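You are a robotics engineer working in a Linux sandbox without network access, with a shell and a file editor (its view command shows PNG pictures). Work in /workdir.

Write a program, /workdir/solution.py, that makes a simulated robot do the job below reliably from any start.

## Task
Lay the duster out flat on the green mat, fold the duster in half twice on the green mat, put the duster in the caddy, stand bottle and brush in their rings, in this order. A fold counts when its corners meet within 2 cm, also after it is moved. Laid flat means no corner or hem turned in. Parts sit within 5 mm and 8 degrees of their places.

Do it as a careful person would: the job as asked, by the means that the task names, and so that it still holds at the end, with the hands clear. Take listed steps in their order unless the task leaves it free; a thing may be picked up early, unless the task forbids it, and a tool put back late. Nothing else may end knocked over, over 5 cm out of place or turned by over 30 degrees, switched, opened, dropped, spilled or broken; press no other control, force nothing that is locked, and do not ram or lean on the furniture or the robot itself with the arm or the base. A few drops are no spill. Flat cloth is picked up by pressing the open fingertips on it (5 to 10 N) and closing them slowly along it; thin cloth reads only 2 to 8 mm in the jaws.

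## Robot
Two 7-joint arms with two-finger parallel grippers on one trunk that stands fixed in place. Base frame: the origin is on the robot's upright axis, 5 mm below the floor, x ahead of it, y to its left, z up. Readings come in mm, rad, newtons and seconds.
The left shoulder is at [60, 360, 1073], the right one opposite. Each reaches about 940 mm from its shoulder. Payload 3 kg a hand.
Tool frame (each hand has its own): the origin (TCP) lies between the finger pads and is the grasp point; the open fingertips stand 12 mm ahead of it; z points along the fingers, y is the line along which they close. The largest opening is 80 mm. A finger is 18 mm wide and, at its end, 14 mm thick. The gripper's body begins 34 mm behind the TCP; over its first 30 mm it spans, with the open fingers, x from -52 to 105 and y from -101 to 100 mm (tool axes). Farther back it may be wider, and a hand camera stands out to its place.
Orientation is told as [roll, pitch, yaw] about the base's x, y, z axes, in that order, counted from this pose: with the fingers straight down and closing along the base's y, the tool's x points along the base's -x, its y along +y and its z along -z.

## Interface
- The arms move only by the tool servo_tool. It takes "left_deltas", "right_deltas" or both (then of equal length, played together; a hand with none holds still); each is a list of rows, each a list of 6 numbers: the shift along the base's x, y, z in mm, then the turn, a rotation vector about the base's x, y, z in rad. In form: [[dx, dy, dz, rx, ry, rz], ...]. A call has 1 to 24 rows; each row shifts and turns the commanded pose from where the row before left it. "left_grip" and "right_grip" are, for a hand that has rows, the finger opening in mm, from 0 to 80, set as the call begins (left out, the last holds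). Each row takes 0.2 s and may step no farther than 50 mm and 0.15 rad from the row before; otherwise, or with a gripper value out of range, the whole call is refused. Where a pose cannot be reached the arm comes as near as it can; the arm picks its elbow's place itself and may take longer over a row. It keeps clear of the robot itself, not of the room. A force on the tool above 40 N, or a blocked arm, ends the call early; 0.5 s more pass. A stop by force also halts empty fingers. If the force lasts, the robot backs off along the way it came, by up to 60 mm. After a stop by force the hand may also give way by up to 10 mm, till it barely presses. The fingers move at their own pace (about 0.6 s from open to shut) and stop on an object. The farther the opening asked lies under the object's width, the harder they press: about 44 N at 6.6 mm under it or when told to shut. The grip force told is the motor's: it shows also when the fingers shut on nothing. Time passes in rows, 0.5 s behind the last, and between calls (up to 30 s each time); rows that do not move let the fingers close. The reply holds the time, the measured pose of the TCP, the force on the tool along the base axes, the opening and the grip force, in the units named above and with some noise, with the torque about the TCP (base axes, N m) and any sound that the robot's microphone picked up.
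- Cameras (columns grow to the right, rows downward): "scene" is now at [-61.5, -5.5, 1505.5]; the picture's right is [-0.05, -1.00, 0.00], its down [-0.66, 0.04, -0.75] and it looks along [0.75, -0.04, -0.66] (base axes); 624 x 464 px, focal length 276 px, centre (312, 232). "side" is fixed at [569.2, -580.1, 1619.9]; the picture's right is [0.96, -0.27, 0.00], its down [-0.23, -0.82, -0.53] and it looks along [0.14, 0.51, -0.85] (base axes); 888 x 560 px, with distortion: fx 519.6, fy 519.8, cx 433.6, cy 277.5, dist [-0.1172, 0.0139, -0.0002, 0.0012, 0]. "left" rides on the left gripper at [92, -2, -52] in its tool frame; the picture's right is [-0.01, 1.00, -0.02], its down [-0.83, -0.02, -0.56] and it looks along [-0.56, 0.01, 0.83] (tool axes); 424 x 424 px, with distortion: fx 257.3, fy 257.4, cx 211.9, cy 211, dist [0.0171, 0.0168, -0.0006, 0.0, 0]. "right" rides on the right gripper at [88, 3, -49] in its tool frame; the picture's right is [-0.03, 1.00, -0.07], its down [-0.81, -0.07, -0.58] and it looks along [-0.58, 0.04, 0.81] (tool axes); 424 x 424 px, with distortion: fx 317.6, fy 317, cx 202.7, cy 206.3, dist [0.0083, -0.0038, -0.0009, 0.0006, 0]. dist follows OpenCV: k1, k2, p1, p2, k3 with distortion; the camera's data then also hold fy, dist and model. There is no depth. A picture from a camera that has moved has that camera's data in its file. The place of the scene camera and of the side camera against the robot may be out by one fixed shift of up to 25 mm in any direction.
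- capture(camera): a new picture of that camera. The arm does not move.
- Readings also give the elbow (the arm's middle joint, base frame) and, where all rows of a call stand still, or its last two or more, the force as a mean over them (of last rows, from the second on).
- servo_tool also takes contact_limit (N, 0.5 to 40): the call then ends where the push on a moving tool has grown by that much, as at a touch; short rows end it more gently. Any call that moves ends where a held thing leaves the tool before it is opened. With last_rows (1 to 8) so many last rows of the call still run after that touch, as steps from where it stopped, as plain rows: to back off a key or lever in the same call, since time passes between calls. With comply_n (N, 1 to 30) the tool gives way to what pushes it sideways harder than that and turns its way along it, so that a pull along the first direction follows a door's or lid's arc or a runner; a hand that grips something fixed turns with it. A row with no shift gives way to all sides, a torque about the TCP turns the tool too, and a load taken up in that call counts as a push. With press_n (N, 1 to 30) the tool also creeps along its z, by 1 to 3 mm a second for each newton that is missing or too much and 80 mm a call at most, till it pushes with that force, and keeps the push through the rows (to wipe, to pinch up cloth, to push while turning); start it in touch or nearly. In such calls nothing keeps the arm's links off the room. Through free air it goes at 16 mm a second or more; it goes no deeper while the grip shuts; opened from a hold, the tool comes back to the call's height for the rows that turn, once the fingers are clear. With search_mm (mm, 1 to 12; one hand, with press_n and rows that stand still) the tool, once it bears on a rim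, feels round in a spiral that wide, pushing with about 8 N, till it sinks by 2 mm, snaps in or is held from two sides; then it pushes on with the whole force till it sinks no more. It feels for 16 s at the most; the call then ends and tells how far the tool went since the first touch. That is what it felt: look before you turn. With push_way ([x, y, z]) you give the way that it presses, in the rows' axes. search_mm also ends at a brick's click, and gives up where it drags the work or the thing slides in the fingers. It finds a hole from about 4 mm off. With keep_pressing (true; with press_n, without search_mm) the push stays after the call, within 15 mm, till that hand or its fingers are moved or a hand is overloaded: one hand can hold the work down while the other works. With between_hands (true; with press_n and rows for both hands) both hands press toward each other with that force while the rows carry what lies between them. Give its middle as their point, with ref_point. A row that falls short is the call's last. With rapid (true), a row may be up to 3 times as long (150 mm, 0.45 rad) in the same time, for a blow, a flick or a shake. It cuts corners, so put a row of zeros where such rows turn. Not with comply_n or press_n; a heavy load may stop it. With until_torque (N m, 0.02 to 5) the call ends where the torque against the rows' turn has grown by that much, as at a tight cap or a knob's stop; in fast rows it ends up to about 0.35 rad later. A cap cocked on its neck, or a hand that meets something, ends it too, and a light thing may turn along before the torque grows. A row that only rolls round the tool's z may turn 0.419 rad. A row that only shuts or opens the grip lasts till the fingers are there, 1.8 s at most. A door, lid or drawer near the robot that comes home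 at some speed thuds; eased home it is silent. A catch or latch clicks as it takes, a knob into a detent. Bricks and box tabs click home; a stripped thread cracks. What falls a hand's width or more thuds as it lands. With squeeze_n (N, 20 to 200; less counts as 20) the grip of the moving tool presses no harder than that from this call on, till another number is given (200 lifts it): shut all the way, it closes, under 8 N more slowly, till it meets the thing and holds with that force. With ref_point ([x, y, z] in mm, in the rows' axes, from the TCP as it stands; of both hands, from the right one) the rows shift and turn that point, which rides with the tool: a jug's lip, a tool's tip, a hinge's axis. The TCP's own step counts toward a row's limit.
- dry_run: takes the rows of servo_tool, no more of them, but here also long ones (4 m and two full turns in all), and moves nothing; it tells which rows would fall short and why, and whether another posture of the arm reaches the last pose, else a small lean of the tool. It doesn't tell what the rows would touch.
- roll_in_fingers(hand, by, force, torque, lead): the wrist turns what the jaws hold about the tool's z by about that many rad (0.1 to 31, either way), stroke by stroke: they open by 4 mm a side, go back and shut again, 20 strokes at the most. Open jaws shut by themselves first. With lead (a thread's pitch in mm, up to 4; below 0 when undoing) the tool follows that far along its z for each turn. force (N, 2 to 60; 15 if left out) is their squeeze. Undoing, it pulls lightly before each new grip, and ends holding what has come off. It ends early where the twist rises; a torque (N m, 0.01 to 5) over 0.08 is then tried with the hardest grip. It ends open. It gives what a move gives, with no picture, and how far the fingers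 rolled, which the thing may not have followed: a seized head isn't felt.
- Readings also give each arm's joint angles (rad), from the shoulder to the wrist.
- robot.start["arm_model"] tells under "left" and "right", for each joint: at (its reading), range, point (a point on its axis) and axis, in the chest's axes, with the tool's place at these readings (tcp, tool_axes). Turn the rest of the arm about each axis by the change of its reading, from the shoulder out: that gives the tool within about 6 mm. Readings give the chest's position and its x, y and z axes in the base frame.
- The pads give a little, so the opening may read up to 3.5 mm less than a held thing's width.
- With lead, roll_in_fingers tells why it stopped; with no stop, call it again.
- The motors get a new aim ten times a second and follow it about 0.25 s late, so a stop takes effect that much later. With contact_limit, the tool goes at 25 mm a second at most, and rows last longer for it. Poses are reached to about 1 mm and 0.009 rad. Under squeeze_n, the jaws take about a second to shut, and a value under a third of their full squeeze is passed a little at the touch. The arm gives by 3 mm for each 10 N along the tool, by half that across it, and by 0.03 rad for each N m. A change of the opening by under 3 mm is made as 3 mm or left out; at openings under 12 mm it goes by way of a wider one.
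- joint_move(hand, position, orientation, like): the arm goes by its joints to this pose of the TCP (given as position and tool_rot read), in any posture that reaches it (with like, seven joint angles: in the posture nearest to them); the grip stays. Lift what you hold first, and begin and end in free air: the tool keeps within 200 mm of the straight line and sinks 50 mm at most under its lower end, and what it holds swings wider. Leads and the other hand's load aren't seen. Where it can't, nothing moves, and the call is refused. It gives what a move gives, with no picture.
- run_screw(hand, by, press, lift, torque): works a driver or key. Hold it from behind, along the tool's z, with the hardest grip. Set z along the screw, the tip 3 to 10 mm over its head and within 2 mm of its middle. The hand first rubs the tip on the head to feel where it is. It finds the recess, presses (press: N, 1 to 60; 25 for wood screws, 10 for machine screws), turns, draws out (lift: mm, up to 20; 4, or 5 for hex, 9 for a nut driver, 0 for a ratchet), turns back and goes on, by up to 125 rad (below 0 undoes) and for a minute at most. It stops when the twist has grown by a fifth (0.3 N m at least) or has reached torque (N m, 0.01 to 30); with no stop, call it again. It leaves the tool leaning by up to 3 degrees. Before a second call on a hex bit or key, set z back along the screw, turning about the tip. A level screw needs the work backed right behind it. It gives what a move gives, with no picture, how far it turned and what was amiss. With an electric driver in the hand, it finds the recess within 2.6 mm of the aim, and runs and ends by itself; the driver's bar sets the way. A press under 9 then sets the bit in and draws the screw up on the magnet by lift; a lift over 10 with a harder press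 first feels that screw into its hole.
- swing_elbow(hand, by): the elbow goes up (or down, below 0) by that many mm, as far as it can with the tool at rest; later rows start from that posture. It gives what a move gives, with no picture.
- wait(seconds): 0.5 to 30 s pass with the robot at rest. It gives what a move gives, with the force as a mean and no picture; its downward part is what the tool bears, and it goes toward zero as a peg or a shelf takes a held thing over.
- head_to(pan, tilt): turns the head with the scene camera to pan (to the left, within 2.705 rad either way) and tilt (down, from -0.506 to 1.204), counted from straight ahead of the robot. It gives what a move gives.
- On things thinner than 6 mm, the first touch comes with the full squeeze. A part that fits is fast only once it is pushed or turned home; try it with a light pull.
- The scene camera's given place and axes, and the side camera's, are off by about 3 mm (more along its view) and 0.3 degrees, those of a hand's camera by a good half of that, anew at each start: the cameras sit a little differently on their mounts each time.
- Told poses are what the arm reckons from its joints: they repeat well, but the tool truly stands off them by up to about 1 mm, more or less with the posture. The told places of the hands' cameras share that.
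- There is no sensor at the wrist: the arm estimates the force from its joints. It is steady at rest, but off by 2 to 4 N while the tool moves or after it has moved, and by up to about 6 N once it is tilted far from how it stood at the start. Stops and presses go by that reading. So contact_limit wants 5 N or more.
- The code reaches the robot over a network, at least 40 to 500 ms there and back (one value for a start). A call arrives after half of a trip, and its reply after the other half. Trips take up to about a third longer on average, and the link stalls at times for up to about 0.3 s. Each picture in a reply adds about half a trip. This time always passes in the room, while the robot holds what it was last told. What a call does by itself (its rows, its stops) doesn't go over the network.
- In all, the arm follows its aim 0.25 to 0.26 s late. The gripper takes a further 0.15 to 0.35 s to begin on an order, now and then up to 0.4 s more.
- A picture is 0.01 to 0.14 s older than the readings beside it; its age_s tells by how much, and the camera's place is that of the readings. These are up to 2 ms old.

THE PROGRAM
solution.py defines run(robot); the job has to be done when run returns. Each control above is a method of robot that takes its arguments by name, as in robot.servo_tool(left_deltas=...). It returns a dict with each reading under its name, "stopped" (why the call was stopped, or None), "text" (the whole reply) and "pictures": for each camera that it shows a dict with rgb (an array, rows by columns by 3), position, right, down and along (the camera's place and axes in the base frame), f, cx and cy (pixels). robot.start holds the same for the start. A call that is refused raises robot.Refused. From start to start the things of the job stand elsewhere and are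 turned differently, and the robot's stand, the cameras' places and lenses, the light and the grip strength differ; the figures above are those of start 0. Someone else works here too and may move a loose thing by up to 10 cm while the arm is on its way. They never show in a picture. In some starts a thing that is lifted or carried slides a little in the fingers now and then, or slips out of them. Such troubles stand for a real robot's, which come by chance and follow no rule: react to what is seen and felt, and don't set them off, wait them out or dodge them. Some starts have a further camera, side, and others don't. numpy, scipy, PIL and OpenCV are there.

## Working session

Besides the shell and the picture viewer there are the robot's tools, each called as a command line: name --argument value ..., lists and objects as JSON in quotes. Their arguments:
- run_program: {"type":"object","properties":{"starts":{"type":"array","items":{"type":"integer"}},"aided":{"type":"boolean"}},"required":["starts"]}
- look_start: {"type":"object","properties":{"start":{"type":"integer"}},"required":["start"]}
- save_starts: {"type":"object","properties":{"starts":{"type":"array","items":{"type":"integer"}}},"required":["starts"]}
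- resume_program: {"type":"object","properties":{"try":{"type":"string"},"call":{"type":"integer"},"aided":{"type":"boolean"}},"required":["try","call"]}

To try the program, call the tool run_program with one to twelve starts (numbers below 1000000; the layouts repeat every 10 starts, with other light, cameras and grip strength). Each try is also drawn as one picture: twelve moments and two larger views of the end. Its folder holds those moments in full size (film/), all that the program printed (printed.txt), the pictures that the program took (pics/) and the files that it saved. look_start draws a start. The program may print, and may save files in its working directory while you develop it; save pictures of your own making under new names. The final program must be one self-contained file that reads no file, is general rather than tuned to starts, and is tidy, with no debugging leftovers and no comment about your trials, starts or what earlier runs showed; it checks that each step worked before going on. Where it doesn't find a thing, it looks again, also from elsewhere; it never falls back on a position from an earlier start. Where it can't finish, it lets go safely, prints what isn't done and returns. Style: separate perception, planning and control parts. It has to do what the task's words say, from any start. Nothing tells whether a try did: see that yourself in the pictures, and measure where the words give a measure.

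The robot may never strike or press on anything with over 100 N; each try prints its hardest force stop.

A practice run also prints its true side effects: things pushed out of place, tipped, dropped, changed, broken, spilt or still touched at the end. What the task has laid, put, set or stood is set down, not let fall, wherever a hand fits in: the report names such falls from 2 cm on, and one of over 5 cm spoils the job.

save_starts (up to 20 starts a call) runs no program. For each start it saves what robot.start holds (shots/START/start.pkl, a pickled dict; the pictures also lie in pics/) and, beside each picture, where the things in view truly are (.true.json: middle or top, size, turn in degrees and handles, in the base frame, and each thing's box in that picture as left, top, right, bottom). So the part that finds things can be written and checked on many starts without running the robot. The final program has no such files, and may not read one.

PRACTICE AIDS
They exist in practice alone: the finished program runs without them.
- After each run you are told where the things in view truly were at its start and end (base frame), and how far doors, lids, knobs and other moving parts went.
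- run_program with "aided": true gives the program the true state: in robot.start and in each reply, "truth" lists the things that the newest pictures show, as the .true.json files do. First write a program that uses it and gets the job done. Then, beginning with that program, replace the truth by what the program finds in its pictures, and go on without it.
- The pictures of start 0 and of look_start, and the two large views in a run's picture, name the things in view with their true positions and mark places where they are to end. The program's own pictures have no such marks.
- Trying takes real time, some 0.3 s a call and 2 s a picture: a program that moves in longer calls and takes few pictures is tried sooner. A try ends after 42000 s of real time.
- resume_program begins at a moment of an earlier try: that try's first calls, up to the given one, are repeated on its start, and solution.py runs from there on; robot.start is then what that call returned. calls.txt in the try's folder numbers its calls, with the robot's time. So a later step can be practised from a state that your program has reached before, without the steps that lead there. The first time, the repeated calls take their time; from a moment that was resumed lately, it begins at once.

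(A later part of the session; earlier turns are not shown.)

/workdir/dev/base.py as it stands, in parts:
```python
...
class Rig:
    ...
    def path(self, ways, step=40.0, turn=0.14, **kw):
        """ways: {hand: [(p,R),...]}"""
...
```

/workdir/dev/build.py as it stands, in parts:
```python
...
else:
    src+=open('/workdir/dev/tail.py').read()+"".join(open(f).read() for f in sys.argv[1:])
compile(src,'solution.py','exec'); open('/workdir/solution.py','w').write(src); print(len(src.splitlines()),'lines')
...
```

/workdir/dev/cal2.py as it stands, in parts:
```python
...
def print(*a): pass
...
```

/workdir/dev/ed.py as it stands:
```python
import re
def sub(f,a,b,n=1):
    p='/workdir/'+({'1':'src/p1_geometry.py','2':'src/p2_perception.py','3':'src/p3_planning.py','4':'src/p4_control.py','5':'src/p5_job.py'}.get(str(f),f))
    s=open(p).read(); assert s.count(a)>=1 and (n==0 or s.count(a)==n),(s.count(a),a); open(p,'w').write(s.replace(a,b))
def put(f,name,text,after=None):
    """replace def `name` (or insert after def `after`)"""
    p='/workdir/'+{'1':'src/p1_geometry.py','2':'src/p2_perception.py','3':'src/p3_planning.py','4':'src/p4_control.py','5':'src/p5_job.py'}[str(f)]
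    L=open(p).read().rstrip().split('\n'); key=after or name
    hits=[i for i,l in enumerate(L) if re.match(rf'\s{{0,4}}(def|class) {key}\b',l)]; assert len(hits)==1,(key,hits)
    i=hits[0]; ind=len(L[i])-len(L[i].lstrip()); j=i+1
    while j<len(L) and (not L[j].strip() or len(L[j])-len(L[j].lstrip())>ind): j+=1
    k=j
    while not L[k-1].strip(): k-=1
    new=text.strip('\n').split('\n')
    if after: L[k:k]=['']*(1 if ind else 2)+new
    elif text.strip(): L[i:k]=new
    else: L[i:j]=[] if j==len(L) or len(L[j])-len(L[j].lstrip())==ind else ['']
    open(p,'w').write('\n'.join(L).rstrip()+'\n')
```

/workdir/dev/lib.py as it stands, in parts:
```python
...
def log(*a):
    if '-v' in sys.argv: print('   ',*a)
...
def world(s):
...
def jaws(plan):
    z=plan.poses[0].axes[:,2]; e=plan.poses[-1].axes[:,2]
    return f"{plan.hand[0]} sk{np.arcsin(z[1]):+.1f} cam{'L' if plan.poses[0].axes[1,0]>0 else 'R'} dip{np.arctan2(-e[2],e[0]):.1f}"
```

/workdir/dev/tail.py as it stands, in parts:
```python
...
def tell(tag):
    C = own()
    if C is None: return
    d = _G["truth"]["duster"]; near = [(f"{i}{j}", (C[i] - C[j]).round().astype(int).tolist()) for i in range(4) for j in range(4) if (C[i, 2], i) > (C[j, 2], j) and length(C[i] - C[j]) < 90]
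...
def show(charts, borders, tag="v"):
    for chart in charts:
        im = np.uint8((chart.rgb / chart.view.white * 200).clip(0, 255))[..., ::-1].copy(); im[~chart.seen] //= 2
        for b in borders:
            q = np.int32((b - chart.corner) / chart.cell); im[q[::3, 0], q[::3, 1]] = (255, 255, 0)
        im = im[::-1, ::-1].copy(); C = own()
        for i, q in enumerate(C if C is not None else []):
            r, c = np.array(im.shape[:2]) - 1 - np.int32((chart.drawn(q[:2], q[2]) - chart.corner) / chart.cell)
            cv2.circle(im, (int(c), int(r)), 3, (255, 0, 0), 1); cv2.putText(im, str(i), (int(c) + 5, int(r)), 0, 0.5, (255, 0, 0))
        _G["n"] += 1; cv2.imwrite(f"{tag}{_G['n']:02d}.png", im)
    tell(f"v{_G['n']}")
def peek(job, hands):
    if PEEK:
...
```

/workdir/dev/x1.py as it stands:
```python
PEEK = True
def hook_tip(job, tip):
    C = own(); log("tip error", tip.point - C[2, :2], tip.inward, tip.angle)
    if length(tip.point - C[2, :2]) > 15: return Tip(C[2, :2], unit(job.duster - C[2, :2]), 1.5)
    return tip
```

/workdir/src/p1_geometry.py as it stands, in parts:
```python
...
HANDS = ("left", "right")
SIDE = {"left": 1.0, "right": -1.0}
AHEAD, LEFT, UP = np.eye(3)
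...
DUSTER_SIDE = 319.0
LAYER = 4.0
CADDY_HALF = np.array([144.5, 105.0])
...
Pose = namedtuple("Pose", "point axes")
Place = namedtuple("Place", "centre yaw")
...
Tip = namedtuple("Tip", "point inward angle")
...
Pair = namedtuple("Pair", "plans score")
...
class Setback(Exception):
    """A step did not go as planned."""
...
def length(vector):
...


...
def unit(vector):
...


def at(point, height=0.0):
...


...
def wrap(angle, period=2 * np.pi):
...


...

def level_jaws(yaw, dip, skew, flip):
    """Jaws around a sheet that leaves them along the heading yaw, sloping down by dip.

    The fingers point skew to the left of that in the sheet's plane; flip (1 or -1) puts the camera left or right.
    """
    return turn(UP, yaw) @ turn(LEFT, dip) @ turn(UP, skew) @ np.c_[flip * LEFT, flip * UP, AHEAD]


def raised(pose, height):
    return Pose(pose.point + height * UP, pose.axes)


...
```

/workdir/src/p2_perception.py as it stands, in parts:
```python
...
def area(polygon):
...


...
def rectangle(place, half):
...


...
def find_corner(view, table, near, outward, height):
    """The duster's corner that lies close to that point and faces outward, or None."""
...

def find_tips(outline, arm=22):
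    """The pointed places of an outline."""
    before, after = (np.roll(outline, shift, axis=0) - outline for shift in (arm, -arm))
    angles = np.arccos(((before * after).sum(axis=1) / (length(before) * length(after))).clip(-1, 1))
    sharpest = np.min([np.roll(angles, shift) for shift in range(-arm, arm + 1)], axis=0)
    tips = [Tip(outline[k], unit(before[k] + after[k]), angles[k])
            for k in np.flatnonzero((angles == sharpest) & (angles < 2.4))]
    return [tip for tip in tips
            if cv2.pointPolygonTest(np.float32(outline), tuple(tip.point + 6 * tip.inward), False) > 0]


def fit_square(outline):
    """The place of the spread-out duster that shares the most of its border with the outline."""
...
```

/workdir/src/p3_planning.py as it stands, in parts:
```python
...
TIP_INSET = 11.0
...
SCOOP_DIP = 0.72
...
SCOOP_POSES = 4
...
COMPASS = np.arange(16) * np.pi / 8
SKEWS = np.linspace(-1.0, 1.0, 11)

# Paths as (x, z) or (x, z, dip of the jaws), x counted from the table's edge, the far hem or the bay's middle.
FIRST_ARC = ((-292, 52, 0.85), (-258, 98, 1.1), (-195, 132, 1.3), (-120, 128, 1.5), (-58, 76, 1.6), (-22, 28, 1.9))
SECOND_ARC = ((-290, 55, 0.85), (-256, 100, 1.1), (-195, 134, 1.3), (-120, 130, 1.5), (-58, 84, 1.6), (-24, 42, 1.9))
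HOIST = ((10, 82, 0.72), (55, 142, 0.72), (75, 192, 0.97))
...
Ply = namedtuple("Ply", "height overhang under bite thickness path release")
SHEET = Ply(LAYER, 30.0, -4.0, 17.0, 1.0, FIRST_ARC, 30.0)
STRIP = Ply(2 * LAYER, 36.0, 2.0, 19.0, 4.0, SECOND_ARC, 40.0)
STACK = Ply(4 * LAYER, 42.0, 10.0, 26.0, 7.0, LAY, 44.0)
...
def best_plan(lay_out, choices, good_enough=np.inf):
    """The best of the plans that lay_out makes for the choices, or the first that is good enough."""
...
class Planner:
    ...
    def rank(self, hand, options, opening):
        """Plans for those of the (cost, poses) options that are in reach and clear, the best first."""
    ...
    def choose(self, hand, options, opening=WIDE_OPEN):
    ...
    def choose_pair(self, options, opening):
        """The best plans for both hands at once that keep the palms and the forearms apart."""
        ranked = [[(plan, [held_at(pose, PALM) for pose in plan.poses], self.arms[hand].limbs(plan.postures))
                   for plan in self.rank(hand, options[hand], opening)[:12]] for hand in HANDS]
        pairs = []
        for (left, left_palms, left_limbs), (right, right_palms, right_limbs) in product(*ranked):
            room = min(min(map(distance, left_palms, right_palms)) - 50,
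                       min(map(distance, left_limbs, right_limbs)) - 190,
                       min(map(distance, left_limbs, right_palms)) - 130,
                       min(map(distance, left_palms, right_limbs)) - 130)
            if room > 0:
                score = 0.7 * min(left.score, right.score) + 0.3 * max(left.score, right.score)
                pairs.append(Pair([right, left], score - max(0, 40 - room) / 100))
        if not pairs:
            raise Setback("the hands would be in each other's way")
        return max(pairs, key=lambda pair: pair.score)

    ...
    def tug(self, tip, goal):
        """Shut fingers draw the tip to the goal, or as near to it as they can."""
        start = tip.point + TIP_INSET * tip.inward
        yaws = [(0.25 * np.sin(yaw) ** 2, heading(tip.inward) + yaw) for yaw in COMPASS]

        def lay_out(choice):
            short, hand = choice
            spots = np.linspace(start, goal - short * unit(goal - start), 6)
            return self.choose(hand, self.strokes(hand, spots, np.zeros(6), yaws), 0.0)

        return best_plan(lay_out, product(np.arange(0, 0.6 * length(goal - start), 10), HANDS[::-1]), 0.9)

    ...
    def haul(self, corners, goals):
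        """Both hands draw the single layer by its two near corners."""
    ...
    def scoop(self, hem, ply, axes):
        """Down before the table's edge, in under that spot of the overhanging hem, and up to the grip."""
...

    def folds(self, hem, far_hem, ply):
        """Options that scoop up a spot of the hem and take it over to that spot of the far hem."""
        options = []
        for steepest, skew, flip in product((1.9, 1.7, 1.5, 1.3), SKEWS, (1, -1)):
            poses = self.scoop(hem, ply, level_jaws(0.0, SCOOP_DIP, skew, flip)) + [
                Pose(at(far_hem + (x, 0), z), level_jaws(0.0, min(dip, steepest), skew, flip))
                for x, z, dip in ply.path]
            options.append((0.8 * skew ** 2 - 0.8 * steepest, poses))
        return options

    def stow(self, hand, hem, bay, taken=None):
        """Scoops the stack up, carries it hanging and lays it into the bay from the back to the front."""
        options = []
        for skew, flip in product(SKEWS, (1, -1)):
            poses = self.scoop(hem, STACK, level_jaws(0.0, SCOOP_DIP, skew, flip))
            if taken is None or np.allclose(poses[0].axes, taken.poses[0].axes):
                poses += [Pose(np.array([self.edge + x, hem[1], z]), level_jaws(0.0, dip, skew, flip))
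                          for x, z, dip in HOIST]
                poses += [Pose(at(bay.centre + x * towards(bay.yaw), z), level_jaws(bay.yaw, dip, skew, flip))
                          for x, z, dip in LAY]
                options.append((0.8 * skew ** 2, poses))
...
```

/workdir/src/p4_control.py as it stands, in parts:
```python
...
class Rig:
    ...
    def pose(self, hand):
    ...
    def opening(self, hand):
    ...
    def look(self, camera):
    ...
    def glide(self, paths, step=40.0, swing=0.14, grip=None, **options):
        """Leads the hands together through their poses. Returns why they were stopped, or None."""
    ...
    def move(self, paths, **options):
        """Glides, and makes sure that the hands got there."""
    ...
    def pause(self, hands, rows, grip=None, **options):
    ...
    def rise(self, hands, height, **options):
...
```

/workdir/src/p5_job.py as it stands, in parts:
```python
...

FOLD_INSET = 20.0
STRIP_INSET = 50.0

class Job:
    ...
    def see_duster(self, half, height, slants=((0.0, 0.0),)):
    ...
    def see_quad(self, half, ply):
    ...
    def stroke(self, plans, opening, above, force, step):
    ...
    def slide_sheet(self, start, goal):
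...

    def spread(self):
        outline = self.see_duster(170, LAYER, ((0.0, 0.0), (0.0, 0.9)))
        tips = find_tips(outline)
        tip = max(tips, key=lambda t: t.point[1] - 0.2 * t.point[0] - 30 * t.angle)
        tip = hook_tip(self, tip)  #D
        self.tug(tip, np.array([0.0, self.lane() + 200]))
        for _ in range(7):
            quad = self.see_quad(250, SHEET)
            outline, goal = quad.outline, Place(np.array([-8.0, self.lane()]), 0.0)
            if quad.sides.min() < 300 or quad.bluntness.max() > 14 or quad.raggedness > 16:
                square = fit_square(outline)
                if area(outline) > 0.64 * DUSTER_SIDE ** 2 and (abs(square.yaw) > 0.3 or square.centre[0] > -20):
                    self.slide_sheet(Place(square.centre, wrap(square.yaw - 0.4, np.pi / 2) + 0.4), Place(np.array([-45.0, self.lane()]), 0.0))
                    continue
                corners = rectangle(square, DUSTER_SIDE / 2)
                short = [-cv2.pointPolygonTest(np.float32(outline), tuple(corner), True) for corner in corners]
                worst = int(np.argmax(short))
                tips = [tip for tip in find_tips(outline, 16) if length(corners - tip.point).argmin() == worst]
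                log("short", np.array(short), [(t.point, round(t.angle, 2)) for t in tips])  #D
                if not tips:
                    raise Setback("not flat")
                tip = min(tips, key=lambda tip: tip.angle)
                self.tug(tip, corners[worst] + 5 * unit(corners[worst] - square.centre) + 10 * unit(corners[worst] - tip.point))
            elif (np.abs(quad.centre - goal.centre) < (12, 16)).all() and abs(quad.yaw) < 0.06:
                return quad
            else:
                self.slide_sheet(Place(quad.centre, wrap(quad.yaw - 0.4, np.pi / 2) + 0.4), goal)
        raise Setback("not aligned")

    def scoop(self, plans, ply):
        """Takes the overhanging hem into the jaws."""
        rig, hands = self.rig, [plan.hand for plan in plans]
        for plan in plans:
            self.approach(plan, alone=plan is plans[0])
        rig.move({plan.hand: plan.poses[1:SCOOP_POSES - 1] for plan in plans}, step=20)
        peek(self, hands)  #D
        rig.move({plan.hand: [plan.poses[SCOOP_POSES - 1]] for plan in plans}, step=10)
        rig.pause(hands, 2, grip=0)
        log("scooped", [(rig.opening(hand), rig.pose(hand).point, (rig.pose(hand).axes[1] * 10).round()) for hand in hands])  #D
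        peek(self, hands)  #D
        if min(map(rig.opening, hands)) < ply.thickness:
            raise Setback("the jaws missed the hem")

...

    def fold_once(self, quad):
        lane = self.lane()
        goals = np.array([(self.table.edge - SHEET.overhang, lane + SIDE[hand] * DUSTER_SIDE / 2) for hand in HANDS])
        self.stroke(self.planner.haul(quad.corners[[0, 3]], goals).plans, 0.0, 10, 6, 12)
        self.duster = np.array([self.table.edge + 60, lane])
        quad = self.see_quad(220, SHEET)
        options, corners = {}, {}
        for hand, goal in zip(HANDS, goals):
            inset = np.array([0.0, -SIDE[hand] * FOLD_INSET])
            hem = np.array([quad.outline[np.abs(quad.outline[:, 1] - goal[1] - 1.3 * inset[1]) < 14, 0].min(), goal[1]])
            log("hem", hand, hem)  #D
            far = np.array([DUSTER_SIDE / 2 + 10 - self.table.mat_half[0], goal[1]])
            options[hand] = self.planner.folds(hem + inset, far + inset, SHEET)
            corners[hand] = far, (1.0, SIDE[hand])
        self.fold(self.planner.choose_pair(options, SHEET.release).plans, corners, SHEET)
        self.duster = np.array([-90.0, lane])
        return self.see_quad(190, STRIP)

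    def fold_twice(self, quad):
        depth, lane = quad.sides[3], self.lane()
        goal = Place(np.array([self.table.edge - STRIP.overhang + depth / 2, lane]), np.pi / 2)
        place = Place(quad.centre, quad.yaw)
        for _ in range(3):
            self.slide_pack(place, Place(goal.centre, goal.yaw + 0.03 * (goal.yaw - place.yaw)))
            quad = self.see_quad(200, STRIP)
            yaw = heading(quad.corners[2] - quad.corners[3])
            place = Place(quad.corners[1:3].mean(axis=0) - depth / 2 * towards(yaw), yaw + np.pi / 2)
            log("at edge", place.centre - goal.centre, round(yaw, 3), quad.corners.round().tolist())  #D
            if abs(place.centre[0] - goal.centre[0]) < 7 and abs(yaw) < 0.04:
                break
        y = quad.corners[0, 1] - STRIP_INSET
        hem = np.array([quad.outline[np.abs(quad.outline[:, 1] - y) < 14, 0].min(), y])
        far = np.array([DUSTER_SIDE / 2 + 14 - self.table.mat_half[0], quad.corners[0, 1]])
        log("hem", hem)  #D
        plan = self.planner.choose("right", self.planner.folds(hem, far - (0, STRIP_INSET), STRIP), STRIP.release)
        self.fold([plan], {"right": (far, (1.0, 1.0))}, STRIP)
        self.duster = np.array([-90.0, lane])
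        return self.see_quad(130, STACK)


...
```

```bash
cd /workdir && cat > tmp/e.py <<'E'
exec(open('/workdir/dev/ed.py').read())
put(3,'folds','''
    def folds(self, hem, far_hem, ply):
        """Options that scoop up a spot of the hem and take it over to that spot of the far hem."""
        options = []
        for lift, steepest, skew, flip in product((0, 9, 18), (1.9, 1.7, 1.5, 1.3), SKEWS, (1, -1)):
            arc = [*ply.path[:-1], np.add(ply.path[-1], (-0.5 * lift, lift, 0))]
            poses = self.scoop(hem, ply, level_jaws(0.0, SCOOP_DIP, skew, flip)) + [
                Pose(at(far_hem + (x, 0), z), level_jaws(0.0, min(dip, steepest), skew, flip)) for x, z, dip in arc]
            options.append((0.8 * skew ** 2 - 0.8 * steepest + 0.03 * lift, poses))
        return options

    def fold_sheet(self, hems, far):
        """Both hands take their spots of the hem over to the far hem, which they first draw to x = far or nearer."""
        def lay_out(x):
            options = {hand: self.folds(hem, np.array([x, hem[1]]), SHEET) for hand, hem in hems.items()}
            plans, score = self.choose_pair(options, SHEET.release)
            return Pair(plans, score - 0.04 * (far - x))

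        return best_plan(lay_out, far - np.array([0, 10, 25, 40]), 2.3)
''')
sub(3,'SKEWS = np.linspace(-1.0, 1.0, 11)','SKEWS = np.linspace(-0.8, 0.8, 9)')
sub(3,'''                   for plan in self.rank(hand, options[hand], opening)[:12]] for hand in HANDS]''','''                   for plan in self.rank(hand, options[hand], opening)[:16]] for hand in HANDS]''')
sub(3,'''        start = tip.point + TIP_INSET * tip.inward
''','''        start, goal = np.maximum([tip.point + TIP_INSET * tip.inward, goal], (self.edge + 12, -np.inf))
''')
sub(3,'(-58, 76, 1.6), (-22, 28, 1.9))','(-58, 76, 1.6), (-26, 28, 1.9))')
sub(3,'STRIP = Ply(2 * LAYER, 36.0, 2.0, 19.0,','STRIP = Ply(2 * LAYER, 40.0, 2.0, 26.0,')
sub(3,'((-290, 55, 0.85), (-256, 100, 1.1), (-195, 134, 1.3), (-120, 130, 1.5), (-58, 84, 1.6), (-24, 42, 1.9))','((-280, 55, 0.85), (-246, 100, 1.2), (-190, 130, 1.5), (-120, 126, 1.7), (-62, 84, 1.7), (-32, 42, 1.9))')
put(5,'spread','''
    def spread(self):
        outline = self.see_duster(170, LAYER, ((0.0, 0.0), (0.0, 0.9)))
        tips = find_tips(outline)
        tip = max(tips, key=lambda t: t.point[1] - 0.2 * t.point[0] - 30 * t.angle)
        tip = hook_tip(self, tip)  #D
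        self.tug(tip, np.array([0.0, self.lane() + 200]))
        for _ in range(8):
            quad = self.see_quad(250, SHEET)
            goal = Place(np.array([-4.0, self.lane()]), 0.0)
            flat = lies_flat(quad, self.table)
            place = Place(quad.centre, quad.yaw) if flat else fit_square(quad.outline)
            if flat and (np.abs(place.centre - goal.centre) < (14, 16)).all() and abs(place.yaw) < 0.05:
                return quad
            if flat or abs(place.yaw) > 0.3 and area(quad.outline) > 0.64 * DUSTER_SIDE ** 2:
                self.slide_sheet(Place(place.centre, wrap(place.yaw - 0.4, np.pi / 2) + 0.4), goal)
            else:
                self.pull_out(quad.outline, place)
        raise Setback("not aligned")

    def pull_out(self, outline, square):
        """Tugs the corner that falls the shortest of the square, or else the one opposite."""
        corners = rectangle(square, DUSTER_SIDE / 2)
        tips = [nearest_tip(outline, corner, square.centre) for corner in corners]
        shortfalls = [corner - tip.point for corner, tip in zip(corners, tips)]
        worst = int(np.argmax(length(shortfalls)))
        log("short", length(shortfalls), tips[worst])  #D
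        reach = shortfalls[worst] + 8 * unit(shortfalls[worst])
        try:
            self.tug(tips[worst], tips[worst].point + reach)
        except Setback:
            self.tug(tips[worst - 2], tips[worst - 2].point + length(reach) * unit(square.centre - corners[worst]))
''')
put(2,'nearest_tip','''
def nearest_tip(outline, corner, centre):
    """The tip that most likely belongs at that corner of a square with that centre."""
    def misfit(tip):
        return length(tip.point - corner) + 25 * tip.angle

    outmost = Tip(outline[np.argmax(outline @ (corner - centre))], unit(centre - corner), np.pi)
    return min(find_tips(outline, 16) + [outmost], key=misfit)
''',after='find_tips')
put(2,'lies_flat','''
def lies_flat(quad, table):
    """Whether the outline is the whole square. A pale corner does not show against the bare table."""
    off_mat = (np.abs(quad.corners) > table.mat_half - 8).any(axis=1)
    diagonals = length(quad.corners[:2] - quad.corners[2:])
    return (quad.sides.min() > 0.93 * DUSTER_SIDE and area(quad.outline) > 0.93 * DUSTER_SIDE ** 2
            and np.ptp(diagonals) < 28 and (quad.bluntness < 14 + 10 * off_mat).all() and quad.raggedness < 17)
''',after='Quad')
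put(5,'fold','''
    def fold(self, plans, far_corners, ply):
        """Takes the hem over, aiming by the far corners as the hands' cameras see them on the way."""
        rig, hands = self.rig, [plan.hand for plan in plans]
        self.scoop(plans, ply)
        if len(plans) == 2:
            rig.glide({hand: [shifted(rig.aims[hand], 14 * SIDE[hand] * LEFT)] for hand in hands}, step=1.5, contact_limit=5)
            log("taut", [(rig.pose(plan.hand).point[1] - plan.poses[0].point[1]).round(1) for plan in plans], [rig.reading[f"{hand}_ft_force"] for hand in hands])  #D
            peek(self, [])  #D
        slack = {plan.hand: (rig.aims[plan.hand].point - plan.poses[0].point) * LEFT for plan in plans}
        rig.move({plan.hand: [shifted(pose, slack[plan.hand]) for pose in plan.poses[SCOOP_POSES:-1]] for plan in plans}, step=18)
        misses = {}
        for plan in plans:
            view, seen = rig.look(plan.hand), []
            for y in far_corners[plan.hand]:
                expected = np.array([plan.poses[-2].point[0] - ply.path[-2][0], y])
                corner = find_corner(view, self.table, expected, (1.0, np.sign(y - plan.poses[0].point[1])), ply.height)
                log("corner", plan.hand, expected, corner)  #D
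                seen += [] if corner is None else [corner - expected]
            if seen:
                misses[plan.hand] = np.mean(seen, axis=0)
        mean = np.mean(list(misses.values()) or [np.zeros(2)], axis=0)
        rig.move({plan.hand: [shifted(plan.poses[-1], slack[plan.hand] + (misses.get(plan.hand, mean)[0], mean[1], 0))] for plan in plans}, step=12)
        log("release", [(rig.opening(hand), rig.pose(hand).point, (rig.pose(hand).axes[:, 2] * 10).round()) for hand in hands])  #D
        peek(self, hands)  #D
        rig.pause(hands, 2, grip=ply.release)
        rig.rise(hands, 70, step=12)
''')
put(1,'shifted','''
def shifted(pose, shift):
    return Pose(pose.point + shift, pose.axes)
''',after='level_jaws')
sub(1,'    return Pose(pose.point + height * UP, pose.axes)','    return shifted(pose, height * UP)')
put(5,'fold_once','''
    def fold_once(self, quad):
        lane = self.lane()
        goals = np.array([(self.table.edge - SHEET.overhang, lane + SIDE[hand] * DUSTER_SIDE / 2) for hand in HANDS])
        self.stroke(self.planner.haul(quad.corners[[0, 3]], goals).plans, 0.0, 10, 6, 12)
        self.duster = np.array([self.table.edge + 60, lane])
        quad = self.see_quad(220, SHEET)
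        hems = {hand: near_hem(quad.outline, goal[1] - SIDE[hand] * FOLD_INSET) for hand, goal in zip(HANDS, goals)}
        log("hems", hems)  #D
        pair = self.planner.fold_sheet(hems, DUSTER_SIDE / 2 + 8 - self.table.mat_half[0])
        self.fold(pair.plans, {hand: [goal[1]] for hand, goal in zip(HANDS, goals)}, SHEET)
        self.duster = np.array([-90.0, lane])
        return self.see_quad(190, STRIP)
''')
put(2,'near_hem','''
def near_hem(outline, y):
    """The outline's point nearest to the robot at that y."""
    aside = np.abs(outline[:, 1] - y)
    return np.array([outline[aside < aside.min() + 14, 0].min(), y])
''',after='middle')
sub(5,'''        y = quad.corners[0, 1] - STRIP_INSET
        hem = np.array([quad.outline[np.abs(quad.outline[:, 1] - y) < 14, 0].min(), y])
        far = np.array([DUSTER_SIDE / 2 + 14 - self.table.mat_half[0], quad.corners[0, 1]])
        log("hem", hem)  #D
        plan = self.planner.choose("right", self.planner.folds(hem, far - (0, STRIP_INSET), STRIP), STRIP.release)
        self.fold([plan], {"right": (far, (1.0, 1.0))}, STRIP)
''','''        hem = near_hem(quad.outline, quad.corners[[0, 3], 1].mean())
        far = np.array([DUSTER_SIDE / 2 + 12 - self.table.mat_half[0], hem[1]])
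        log("hem", hem)  #D
        plan = self.planner.choose("right", self.planner.folds(hem, far, STRIP), STRIP.release)
        self.fold([plan], {"right": quad.corners[[0, 3], 1]}, STRIP)
''')
sub(5,'FOLD_INSET = 20.0\nSTRIP_INSET = 50.0','FOLD_INSET = 30.0')
sub(5,'Place(goal.centre, goal.yaw + 0.03 * (goal.yaw - place.yaw))','Place(goal.centre, goal.yaw + 0.05 * (goal.yaw - place.yaw))')
sub(5,'''        peek(self, hands)  #D
        rig.move({plan.hand: [plan.poses[SCOOP_POSES - 1]]''','''        rig.move({plan.hand: [plan.poses[SCOOP_POSES - 1]]''')
sub('dev/tail.py','''    tell(f"v{_G['n']}")''','''    if tag == "v": tell(f"v{_G['n']}")''')
E
python tmp/e.py; python dev/build.py dev/x1.py; cat > tmp/t.py <<'E'
exec(open('/workdir/dev/lib.py').read())
for s in range(20):
    P,C,parts,F=world(s); out=[]; t=time.time()
    lane=min(-35,rectangle(C,CADDY_HALF)[:,1].min()-185)
    try:
        p=P.fold_sheet({h:np.array([-238.,lane+SIDE[h]*130]) for h in HANDS},-12.5)
        out.append(f"{p.score:.1f} "+' '.join(jaws(q)+str(q.poses[-1].point.round()) for q in p.plans))
    except Setback as e: out.append(str(e)[:14])
    if s<10 or s==13: print(s,round(lane),*out,round(time.time()-t,1),sep=' | ')
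E
python tmp/t.py
```

```text
1278 lines
0 | -35 | 2.7 r sk+0.4 camL dip1.9[ -38. -165.   28.] l sk+0.0 camL dip1.5[-38.  95.  28.] | 2.0
1 | -35 | 2.8 r sk-0.2 camR dip1.9[ -38. -165.   28.] l sk+0.0 camL dip1.9[-38.  95.  28.] | 2.0
2 | -35 | 2.7 r sk-0.2 camR dip1.9[ -38. -165.   28.] l sk+0.0 camL dip1.5[-38.  95.  28.] | 1.9
3 | -48 | 0.3 r sk+0.2 camL dip1.9[ -78. -178.   28.] l sk-0.2 camL dip1.3[-88.  82.  46.] | 3.7
4 | -47 | 2.6 r sk-0.2 camR dip1.9[ -38. -177.   28.] l sk+0.0 camL dip1.3[-38.  83.  28.] | 1.9
5 | -35 | 2.6 r sk+0.4 camL dip1.9[ -38. -165.   28.] l sk+0.0 camL dip1.3[-38.  95.  28.] | 1.9
6 | -35 | 2.6 r sk-0.2 camR dip1.9[ -38. -165.   28.] l sk+0.0 camL dip1.5[-38.  95.  28.] | 1.9
7 | -35 | 2.7 r sk+0.4 camL dip1.9[ -38. -165.   28.] l sk+0.0 camL dip1.7[-38.  95.  28.] | 2.0
8 | -35 | 2.7 r sk-0.2 camR dip1.9[ -38. -165.   28.] l sk+0.0 camL dip1.9[-38.  95.  28.] | 2.0
9 | -35 | 2.5 r sk-0.2 camR dip1.9[ -38. -165.   28.] l sk+0.0 camL dip1.3[-38.  95.  28.] | 1.9
13 | -48 | 0.3 r sk+0.2 camL dip1.9[ -78. -178.   28.] l sk-0.2 camL dip1.3[-88.  82.  46.] | 3.7
```

run_program --starts '[40,41,42,43,44,45,46,47,48,49]' --aided true

```text
start 40: the program ran to its end; ended at 309 s after 149 calls; force stops 0; side effects: none; picture: runs/030_start40/film.png
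truly, at the start (base frame, mm): duster middle [757.0, -393.0, 763.0], its own corners [[747.0, -414.0, 747.0], [868.0, -434.0, 748.0], [732.0, -291.0, 749.0], [609.0, -460.0, 749.0]], 36% lying open; green mat top [772.0, -140.0, 745.0], turned -85.0 degrees; caddy top [666.0, 158.0, 749.0], turned -84.0 degrees; caddy middle [706.0, 162.0, 765.0], turned -84.0 degrees; shelf cleaner bottle middle [794.0, 369.0, 816.0], turned -98.0 degrees; round shelf brush middle [667.0, 312.0, 793.0], turned -75.0 degrees
truly, at the end (base frame, mm): duster middle [697.0, -184.0, 759.0], its own corners [[771.0, -105.0, 761.0], [767.0, -103.0, 748.0], [753.0, -107.0, 767.0], [755.0, -101.0, 762.0]], 27% lying open; green mat top [772.0, -140.0, 745.0], turned -85.0 degrees; caddy top [666.0, 158.0, 749.0], turned -84.0 degrees; caddy middle [706.0, 162.0, 765.0], turned -84.0 degrees; shelf cleaner bottle middle [794.0, 369.0, 816.0], turned -98.0 degrees; round shelf brush middle [667.0, 312.0, 793.0], turned -75.0 degrees

start 41: the program ran to its end; ended at 271 s after 125 calls; force stops 0; side effects: none; picture: runs/030_start41/film.png
truly, at the start (base frame, mm): duster middle [824.0, -272.0, 763.0], its own corners [[815.0, -294.0, 745.0], [937.0, -311.0, 745.0], [765.0, -173.0, 747.0], [689.0, -323.0, 748.0]], 32% lying open; green mat top [754.0, 8.0, 742.0], turned -80.0 degrees; caddy top [721.0, 304.0, 746.0], turned -60.0 degrees; caddy middle [756.0, 324.0, 762.0], turned -60.0 degrees; shelf cleaner bottle middle [732.0, 487.0, 813.0], turned -61.0 degrees; round shelf brush middle [619.0, 444.0, 790.0], turned -88.0 degrees; ceiling light switch middle [768.0, -605.0, 1145.0], turned to 7.0 degrees (shut -7.0, open 7.0)
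truly, at the end (base frame, mm): duster middle [684.0, -42.0, 754.0], its own corners [[740.0, 47.0, 753.0], [738.0, 43.0, 745.0], [740.0, 23.0, 763.0], [754.0, 27.0, 759.0]], 25% lying open; green mat top [754.0, 8.0, 742.0], turned -80.0 degrees; caddy top [721.0, 304.0, 746.0], turned -60.0 degrees; caddy middle [756.0, 324.0, 762.0], turned -60.0 degrees; shelf cleaner bottle middle [732.0, 487.0, 813.0], turned -61.0 degrees; round shelf brush middle [619.0, 444.0, 790.0], turned -88.0 degrees
truly, parts that move: ceiling light switch turns from -7 (shut) to 7 (open) degrees: 7 at the start, 7 to 7 on the way, 7 at the end

start 42: the program ran to its end; ended at 253 s after 121 calls; force stops 0; side effects: none; picture: runs/030_start42/film.png
truly, at the start (base frame, mm): duster middle [795.0, -375.0, 764.0], its own corners [[777.0, -391.0, 747.0], [872.0, -480.0, 748.0], [825.0, -267.0, 749.0], [646.0, -338.0, 750.0]], 34% lying open; green mat top [766.0, -156.0, 745.0], turned -94.0 degrees; caddy top [714.0, 167.0, 749.0], turned -95.0 degrees; caddy middle [754.0, 163.0, 765.0], turned -95.0 degrees; shelf cleaner bottle middle [860.0, 314.0, 816.0], turned -81.0 degrees; round shelf brush middle [728.0, 339.0, 793.0], turned -88.0 degrees
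truly, at the end (base frame, mm): duster middle [691.0, -181.0, 757.0], its own corners [[771.0, -118.0, 753.0], [768.0, -122.0, 748.0], [758.0, -106.0, 763.0], [771.0, -109.0, 760.0]], 27% lying open; green mat top [766.0, -156.0, 745.0], turned -94.0 degrees; caddy top [714.0, 167.0, 749.0], turned -95.0 degrees; caddy middle [754.0, 163.0, 765.0], turned -95.0 degrees; shelf cleaner bottle middle [860.0, 314.0, 816.0], turned -81.0 degrees; round shelf brush middle [728.0, 339.0, 793.0], turned -88.0 degrees
truly, parts that move: shelf light switch turns from -7 (shut) to 7 (open) degrees: 7 at the start, 7 to 7 on the way, 7 at the end

start 43: the program ran to its end; ended at 58 s after 33 calls; force stops 0; side effects: none; picture: runs/030_start43/film.png
truly, at the start (base frame, mm): duster middle [597.0, -685.0, 766.0], its own corners [[579.0, -695.0, 751.0], [664.0, -781.0, 749.0], [639.0, -544.0, 752.0], [443.0, -654.0, 751.0]], 34% lying open; green mat top [666.0, -400.0, 747.0], turned -98.0 degrees; caddy top [678.0, -126.0, 751.0], turned -76.0 degrees; caddy middle [716.0, -116.0, 767.0], turned -76.0 degrees; shelf cleaner bottle middle [786.0, 93.0, 818.0], turned -71.0 degrees; round shelf brush middle [681.0, 102.0, 795.0], turned -79.0 degrees
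truly, at the end (base frame, mm): duster middle [649.0, -485.0, 752.0], its own corners [[620.0, -706.0, 750.0], [765.0, -558.0, 752.0], [689.0, -259.0, 752.0], [452.0, -461.0, 751.0]], 82% lying open; green mat top [666.0, -400.0, 747.0], turned -98.0 degrees; caddy top [678.0, -126.0, 751.0], turned -76.0 degrees; caddy middle [716.0, -116.0, 767.0], turned -76.0 degrees; shelf cleaner bottle middle [786.0, 93.0, 818.0], turned -71.0 degrees; round shelf brush middle [681.0, 102.0, 795.0], turned -79.0 degrees

start 44: the program ran to its end; ended at 265 s after 115 calls; force stops 0; side effects: none; picture: runs/030_start44/film.png
truly, at the start (base frame, mm): duster middle [687.0, -403.0, 756.0], its own corners [[671.0, -418.0, 742.0], [751.0, -511.0, 742.0], [724.0, -240.0, 744.0], [542.0, -360.0, 743.0]], 42% lying open; green mat top [748.0, -194.0, 739.0], turned -96.0 degrees; caddy top [718.0, 86.0, 743.0], turned -72.0 degrees; caddy middle [756.0, 99.0, 759.0], turned -72.0 degrees; shelf cleaner bottle middle [854.0, 301.0, 810.0], turned -112.0 degrees; round shelf brush middle [746.0, 310.0, 787.0], turned -135.0 degrees
truly, at the end (base frame, mm): duster middle [657.0, -232.0, 752.0], its own corners [[735.0, -165.0, 748.0], [730.0, -165.0, 742.0], [739.0, -172.0, 760.0], [748.0, -171.0, 755.0]], 27% lying open; green mat top [748.0, -194.0, 739.0], turned -96.0 degrees; caddy top [718.0, 86.0, 743.0], turned -72.0 degrees; caddy middle [756.0, 99.0, 759.0], turned -72.0 degrees; shelf cleaner bottle middle [854.0, 301.0, 810.0], turned -112.0 degrees; round shelf brush middle [746.0, 310.0, 787.0], turned -135.0 degrees

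start 45: the program ran to its end; ended at 70 s after 34 calls; force stops 0; side effects: none; picture: runs/030_start45/film.png
truly, at the start (base frame, mm): duster middle [831.0, -393.0, 756.0], its own corners [[811.0, -406.0, 739.0], [896.0, -488.0, 739.0], [844.0, -273.0, 741.0], [685.0, -360.0, 741.0]], 33% lying open; green mat top [770.0, -208.0, 736.0], turned -89.0 degrees; caddy top [757.0, 81.0, 740.0], turned -79.0 degrees; caddy middle [796.0, 88.0, 756.0], turned -79.0 degrees; shelf cleaner bottle middle [813.0, 277.0, 807.0], turned -110.0 degrees; round shelf brush middle [689.0, 265.0, 784.0], turned -75.0 degrees
truly, at the end (base frame, mm): duster middle [821.0, -260.0, 744.0], its own corners [[853.0, -469.0, 739.0], [974.0, -272.0, 741.0], [770.0, -38.0, 743.0], [629.0, -311.0, 742.0]], 83% lying open; green mat top [770.0, -208.0, 736.0], turned -89.0 degrees; caddy top [757.0, 81.0, 740.0], turned -79.0 degrees; caddy middle [796.0, 88.0, 756.0], turned -79.0 degrees; shelf cleaner bottle middle [813.0, 277.0, 807.0], turned -110.0 degrees; round shelf brush middle [689.0, 265.0, 784.0], turned -75.0 degrees
truly, parts that move: ceiling light switch turns from -7 (shut) to 7 (open) degrees: 7 at the start, 7 to 7 on the way, 7 at the end; shelf light switch turns from -7 (shut) to 7 (open) degrees: 7 at the start, 7 to 7 on the way, 7 at the end

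start 46: the program ran to its end; ended at 230 s after 106 calls; force stops 0; side effects: none; picture: runs/030_start46/film.png
truly, at the start (base frame, mm): duster middle [766.0, -407.0, 751.0], its own corners [[746.0, -419.0, 734.0], [843.0, -494.0, 734.0], [769.0, -278.0, 735.0], [604.0, -402.0, 736.0]], 34% lying open; green mat top [775.0, -153.0, 731.0], turned -90.0 degrees; caddy top [710.0, 172.0, 735.0], turned -90.0 degrees; caddy middle [750.0, 172.0, 751.0], turned -90.0 degrees; shelf cleaner bottle middle [845.0, 346.0, 802.0], turned -115.0 degrees; round shelf brush middle [703.0, 339.0, 779.0], turned -67.0 degrees
truly, at the end (base frame, mm): duster middle [757.0, -164.0, 736.0], its own corners [[631.0, -343.0, 734.0], [902.0, -299.0, 734.0], [889.0, 2.0, 736.0], [580.0, -30.0, 736.0]], 91% lying open; green mat top [775.0, -153.0, 731.0], turned -90.0 degrees; caddy top [710.0, 172.0, 735.0], turned -90.0 degrees; caddy middle [750.0, 172.0, 751.0], turned -90.0 degrees; shelf cleaner bottle middle [845.0, 346.0, 802.0], turned -115.0 degrees; round shelf brush middle [703.0, 339.0, 779.0], turned -67.0 degrees
truly, parts that move: shelf light switch turns from -7 (shut) to 7 (open) degrees: 7 at the start, 7 to 7 on the way, 7 at the end; ceiling light switch turns from -7 (shut) to 7 (open) degrees: 7 at the start, 7 to 7 on the way, 7 at the end

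start 47: the program ran to its end; ended at 284 s after 132 calls; force stops 0; side effects: none; picture: runs/030_start47/film.png
truly, at the start (base frame, mm): duster middle [817.0, -388.0, 759.0], its own corners [[807.0, -412.0, 742.0], [927.0, -447.0, 742.0], [790.0, -278.0, 744.0], [664.0, -430.0, 744.0]], 35% lying open; green mat top [762.0, -110.0, 740.0], turned -84.0 degrees; caddy top [655.0, 175.0, 743.0], turned -81.0 degrees; caddy middle [694.0, 181.0, 759.0], turned -81.0 degrees; shelf cleaner bottle middle [783.0, 353.0, 810.0], turned -99.0 degrees; round shelf brush middle [634.0, 378.0, 787.0], turned -112.0 degrees
truly, at the end (base frame, mm): duster middle [692.0, -156.0, 752.0], its own corners [[758.0, -70.0, 751.0], [754.0, -69.0, 742.0], [751.0, -79.0, 762.0], [759.0, -76.0, 758.0]], 26% lying open; green mat top [762.0, -110.0, 740.0], turned -84.0 degrees; caddy top [655.0, 175.0, 743.0], turned -81.0 degrees; caddy middle [694.0, 181.0, 759.0], turned -81.0 degrees; shelf cleaner bottle middle [783.0, 353.0, 810.0], turned -99.0 degrees; round shelf brush middle [634.0, 378.0, 787.0], turned -112.0 degrees

start 48: the program ran to its end; ended at 304 s after 144 calls; force stops 0; side effects: none; picture: runs/030_start48/film.png
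truly, at the start (base frame, mm): duster middle [813.0, -329.0, 762.0], its own corners [[803.0, -354.0, 745.0], [920.0, -368.0, 745.0], [783.0, -219.0, 746.0], [662.0, -387.0, 747.0]], 35% lying open; green mat top [752.0, -72.0, 742.0], turned -85.0 degrees; caddy top [723.0, 235.0, 746.0], turned -83.0 degrees; caddy middle [763.0, 240.0, 762.0], turned -83.0 degrees; shelf cleaner bottle middle [771.0, 434.0, 813.0], turned -61.0 degrees; round shelf brush middle [642.0, 387.0, 790.0], turned -78.0 degrees
truly, at the end (base frame, mm): duster middle [680.0, -113.0, 755.0], its own corners [[746.0, -37.0, 751.0], [746.0, -40.0, 745.0], [740.0, -31.0, 761.0], [751.0, -34.0, 758.0]], 26% lying open; green mat top [752.0, -72.0, 742.0], turned -85.0 degrees; caddy top [723.0, 235.0, 746.0], turned -83.0 degrees; caddy middle [763.0, 240.0, 762.0], turned -83.0 degrees; shelf cleaner bottle middle [771.0, 434.0, 813.0], turned -61.0 degrees; round shelf brush middle [642.0, 387.0, 790.0], turned -78.0 degrees

start 49: the program ran to its end; ended at 239 s after 121 calls; force stops 0; side effects: none; picture: runs/030_start49/film.png
truly, at the start (base frame, mm): duster middle [689.0, -484.0, 767.0], its own corners [[679.0, -503.0, 752.0], [801.0, -534.0, 752.0], [644.0, -389.0, 752.0], [541.0, -527.0, 754.0]], 34% lying open; green mat top [719.0, -251.0, 749.0], turned -100.0 degrees; caddy top [740.0, 66.0, 753.0], turned -107.0 degrees; caddy middle [778.0, 54.0, 769.0], turned -107.0 degrees; shelf cleaner bottle middle [866.0, 223.0, 820.0], turned -104.0 degrees; round shelf brush middle [769.0, 231.0, 797.0], turned -86.0 degrees
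truly, at the end (base frame, mm): duster middle [638.0, -268.0, 761.0], its own corners [[724.0, -207.0, 761.0], [721.0, -207.0, 752.0], [715.0, -210.0, 771.0], [724.0, -208.0, 767.0]], 27% lying open; green mat top [719.0, -251.0, 749.0], turned -100.0 degrees; caddy top [740.0, 66.0, 753.0], turned -107.0 degrees; caddy middle [778.0, 54.0, 769.0], turned -107.0 degrees; shelf cleaner bottle middle [866.0, 223.0, 820.0], turned -104.0 degrees; round shelf brush middle [769.0, 231.0, 797.0], turned -86.0 degrees
```

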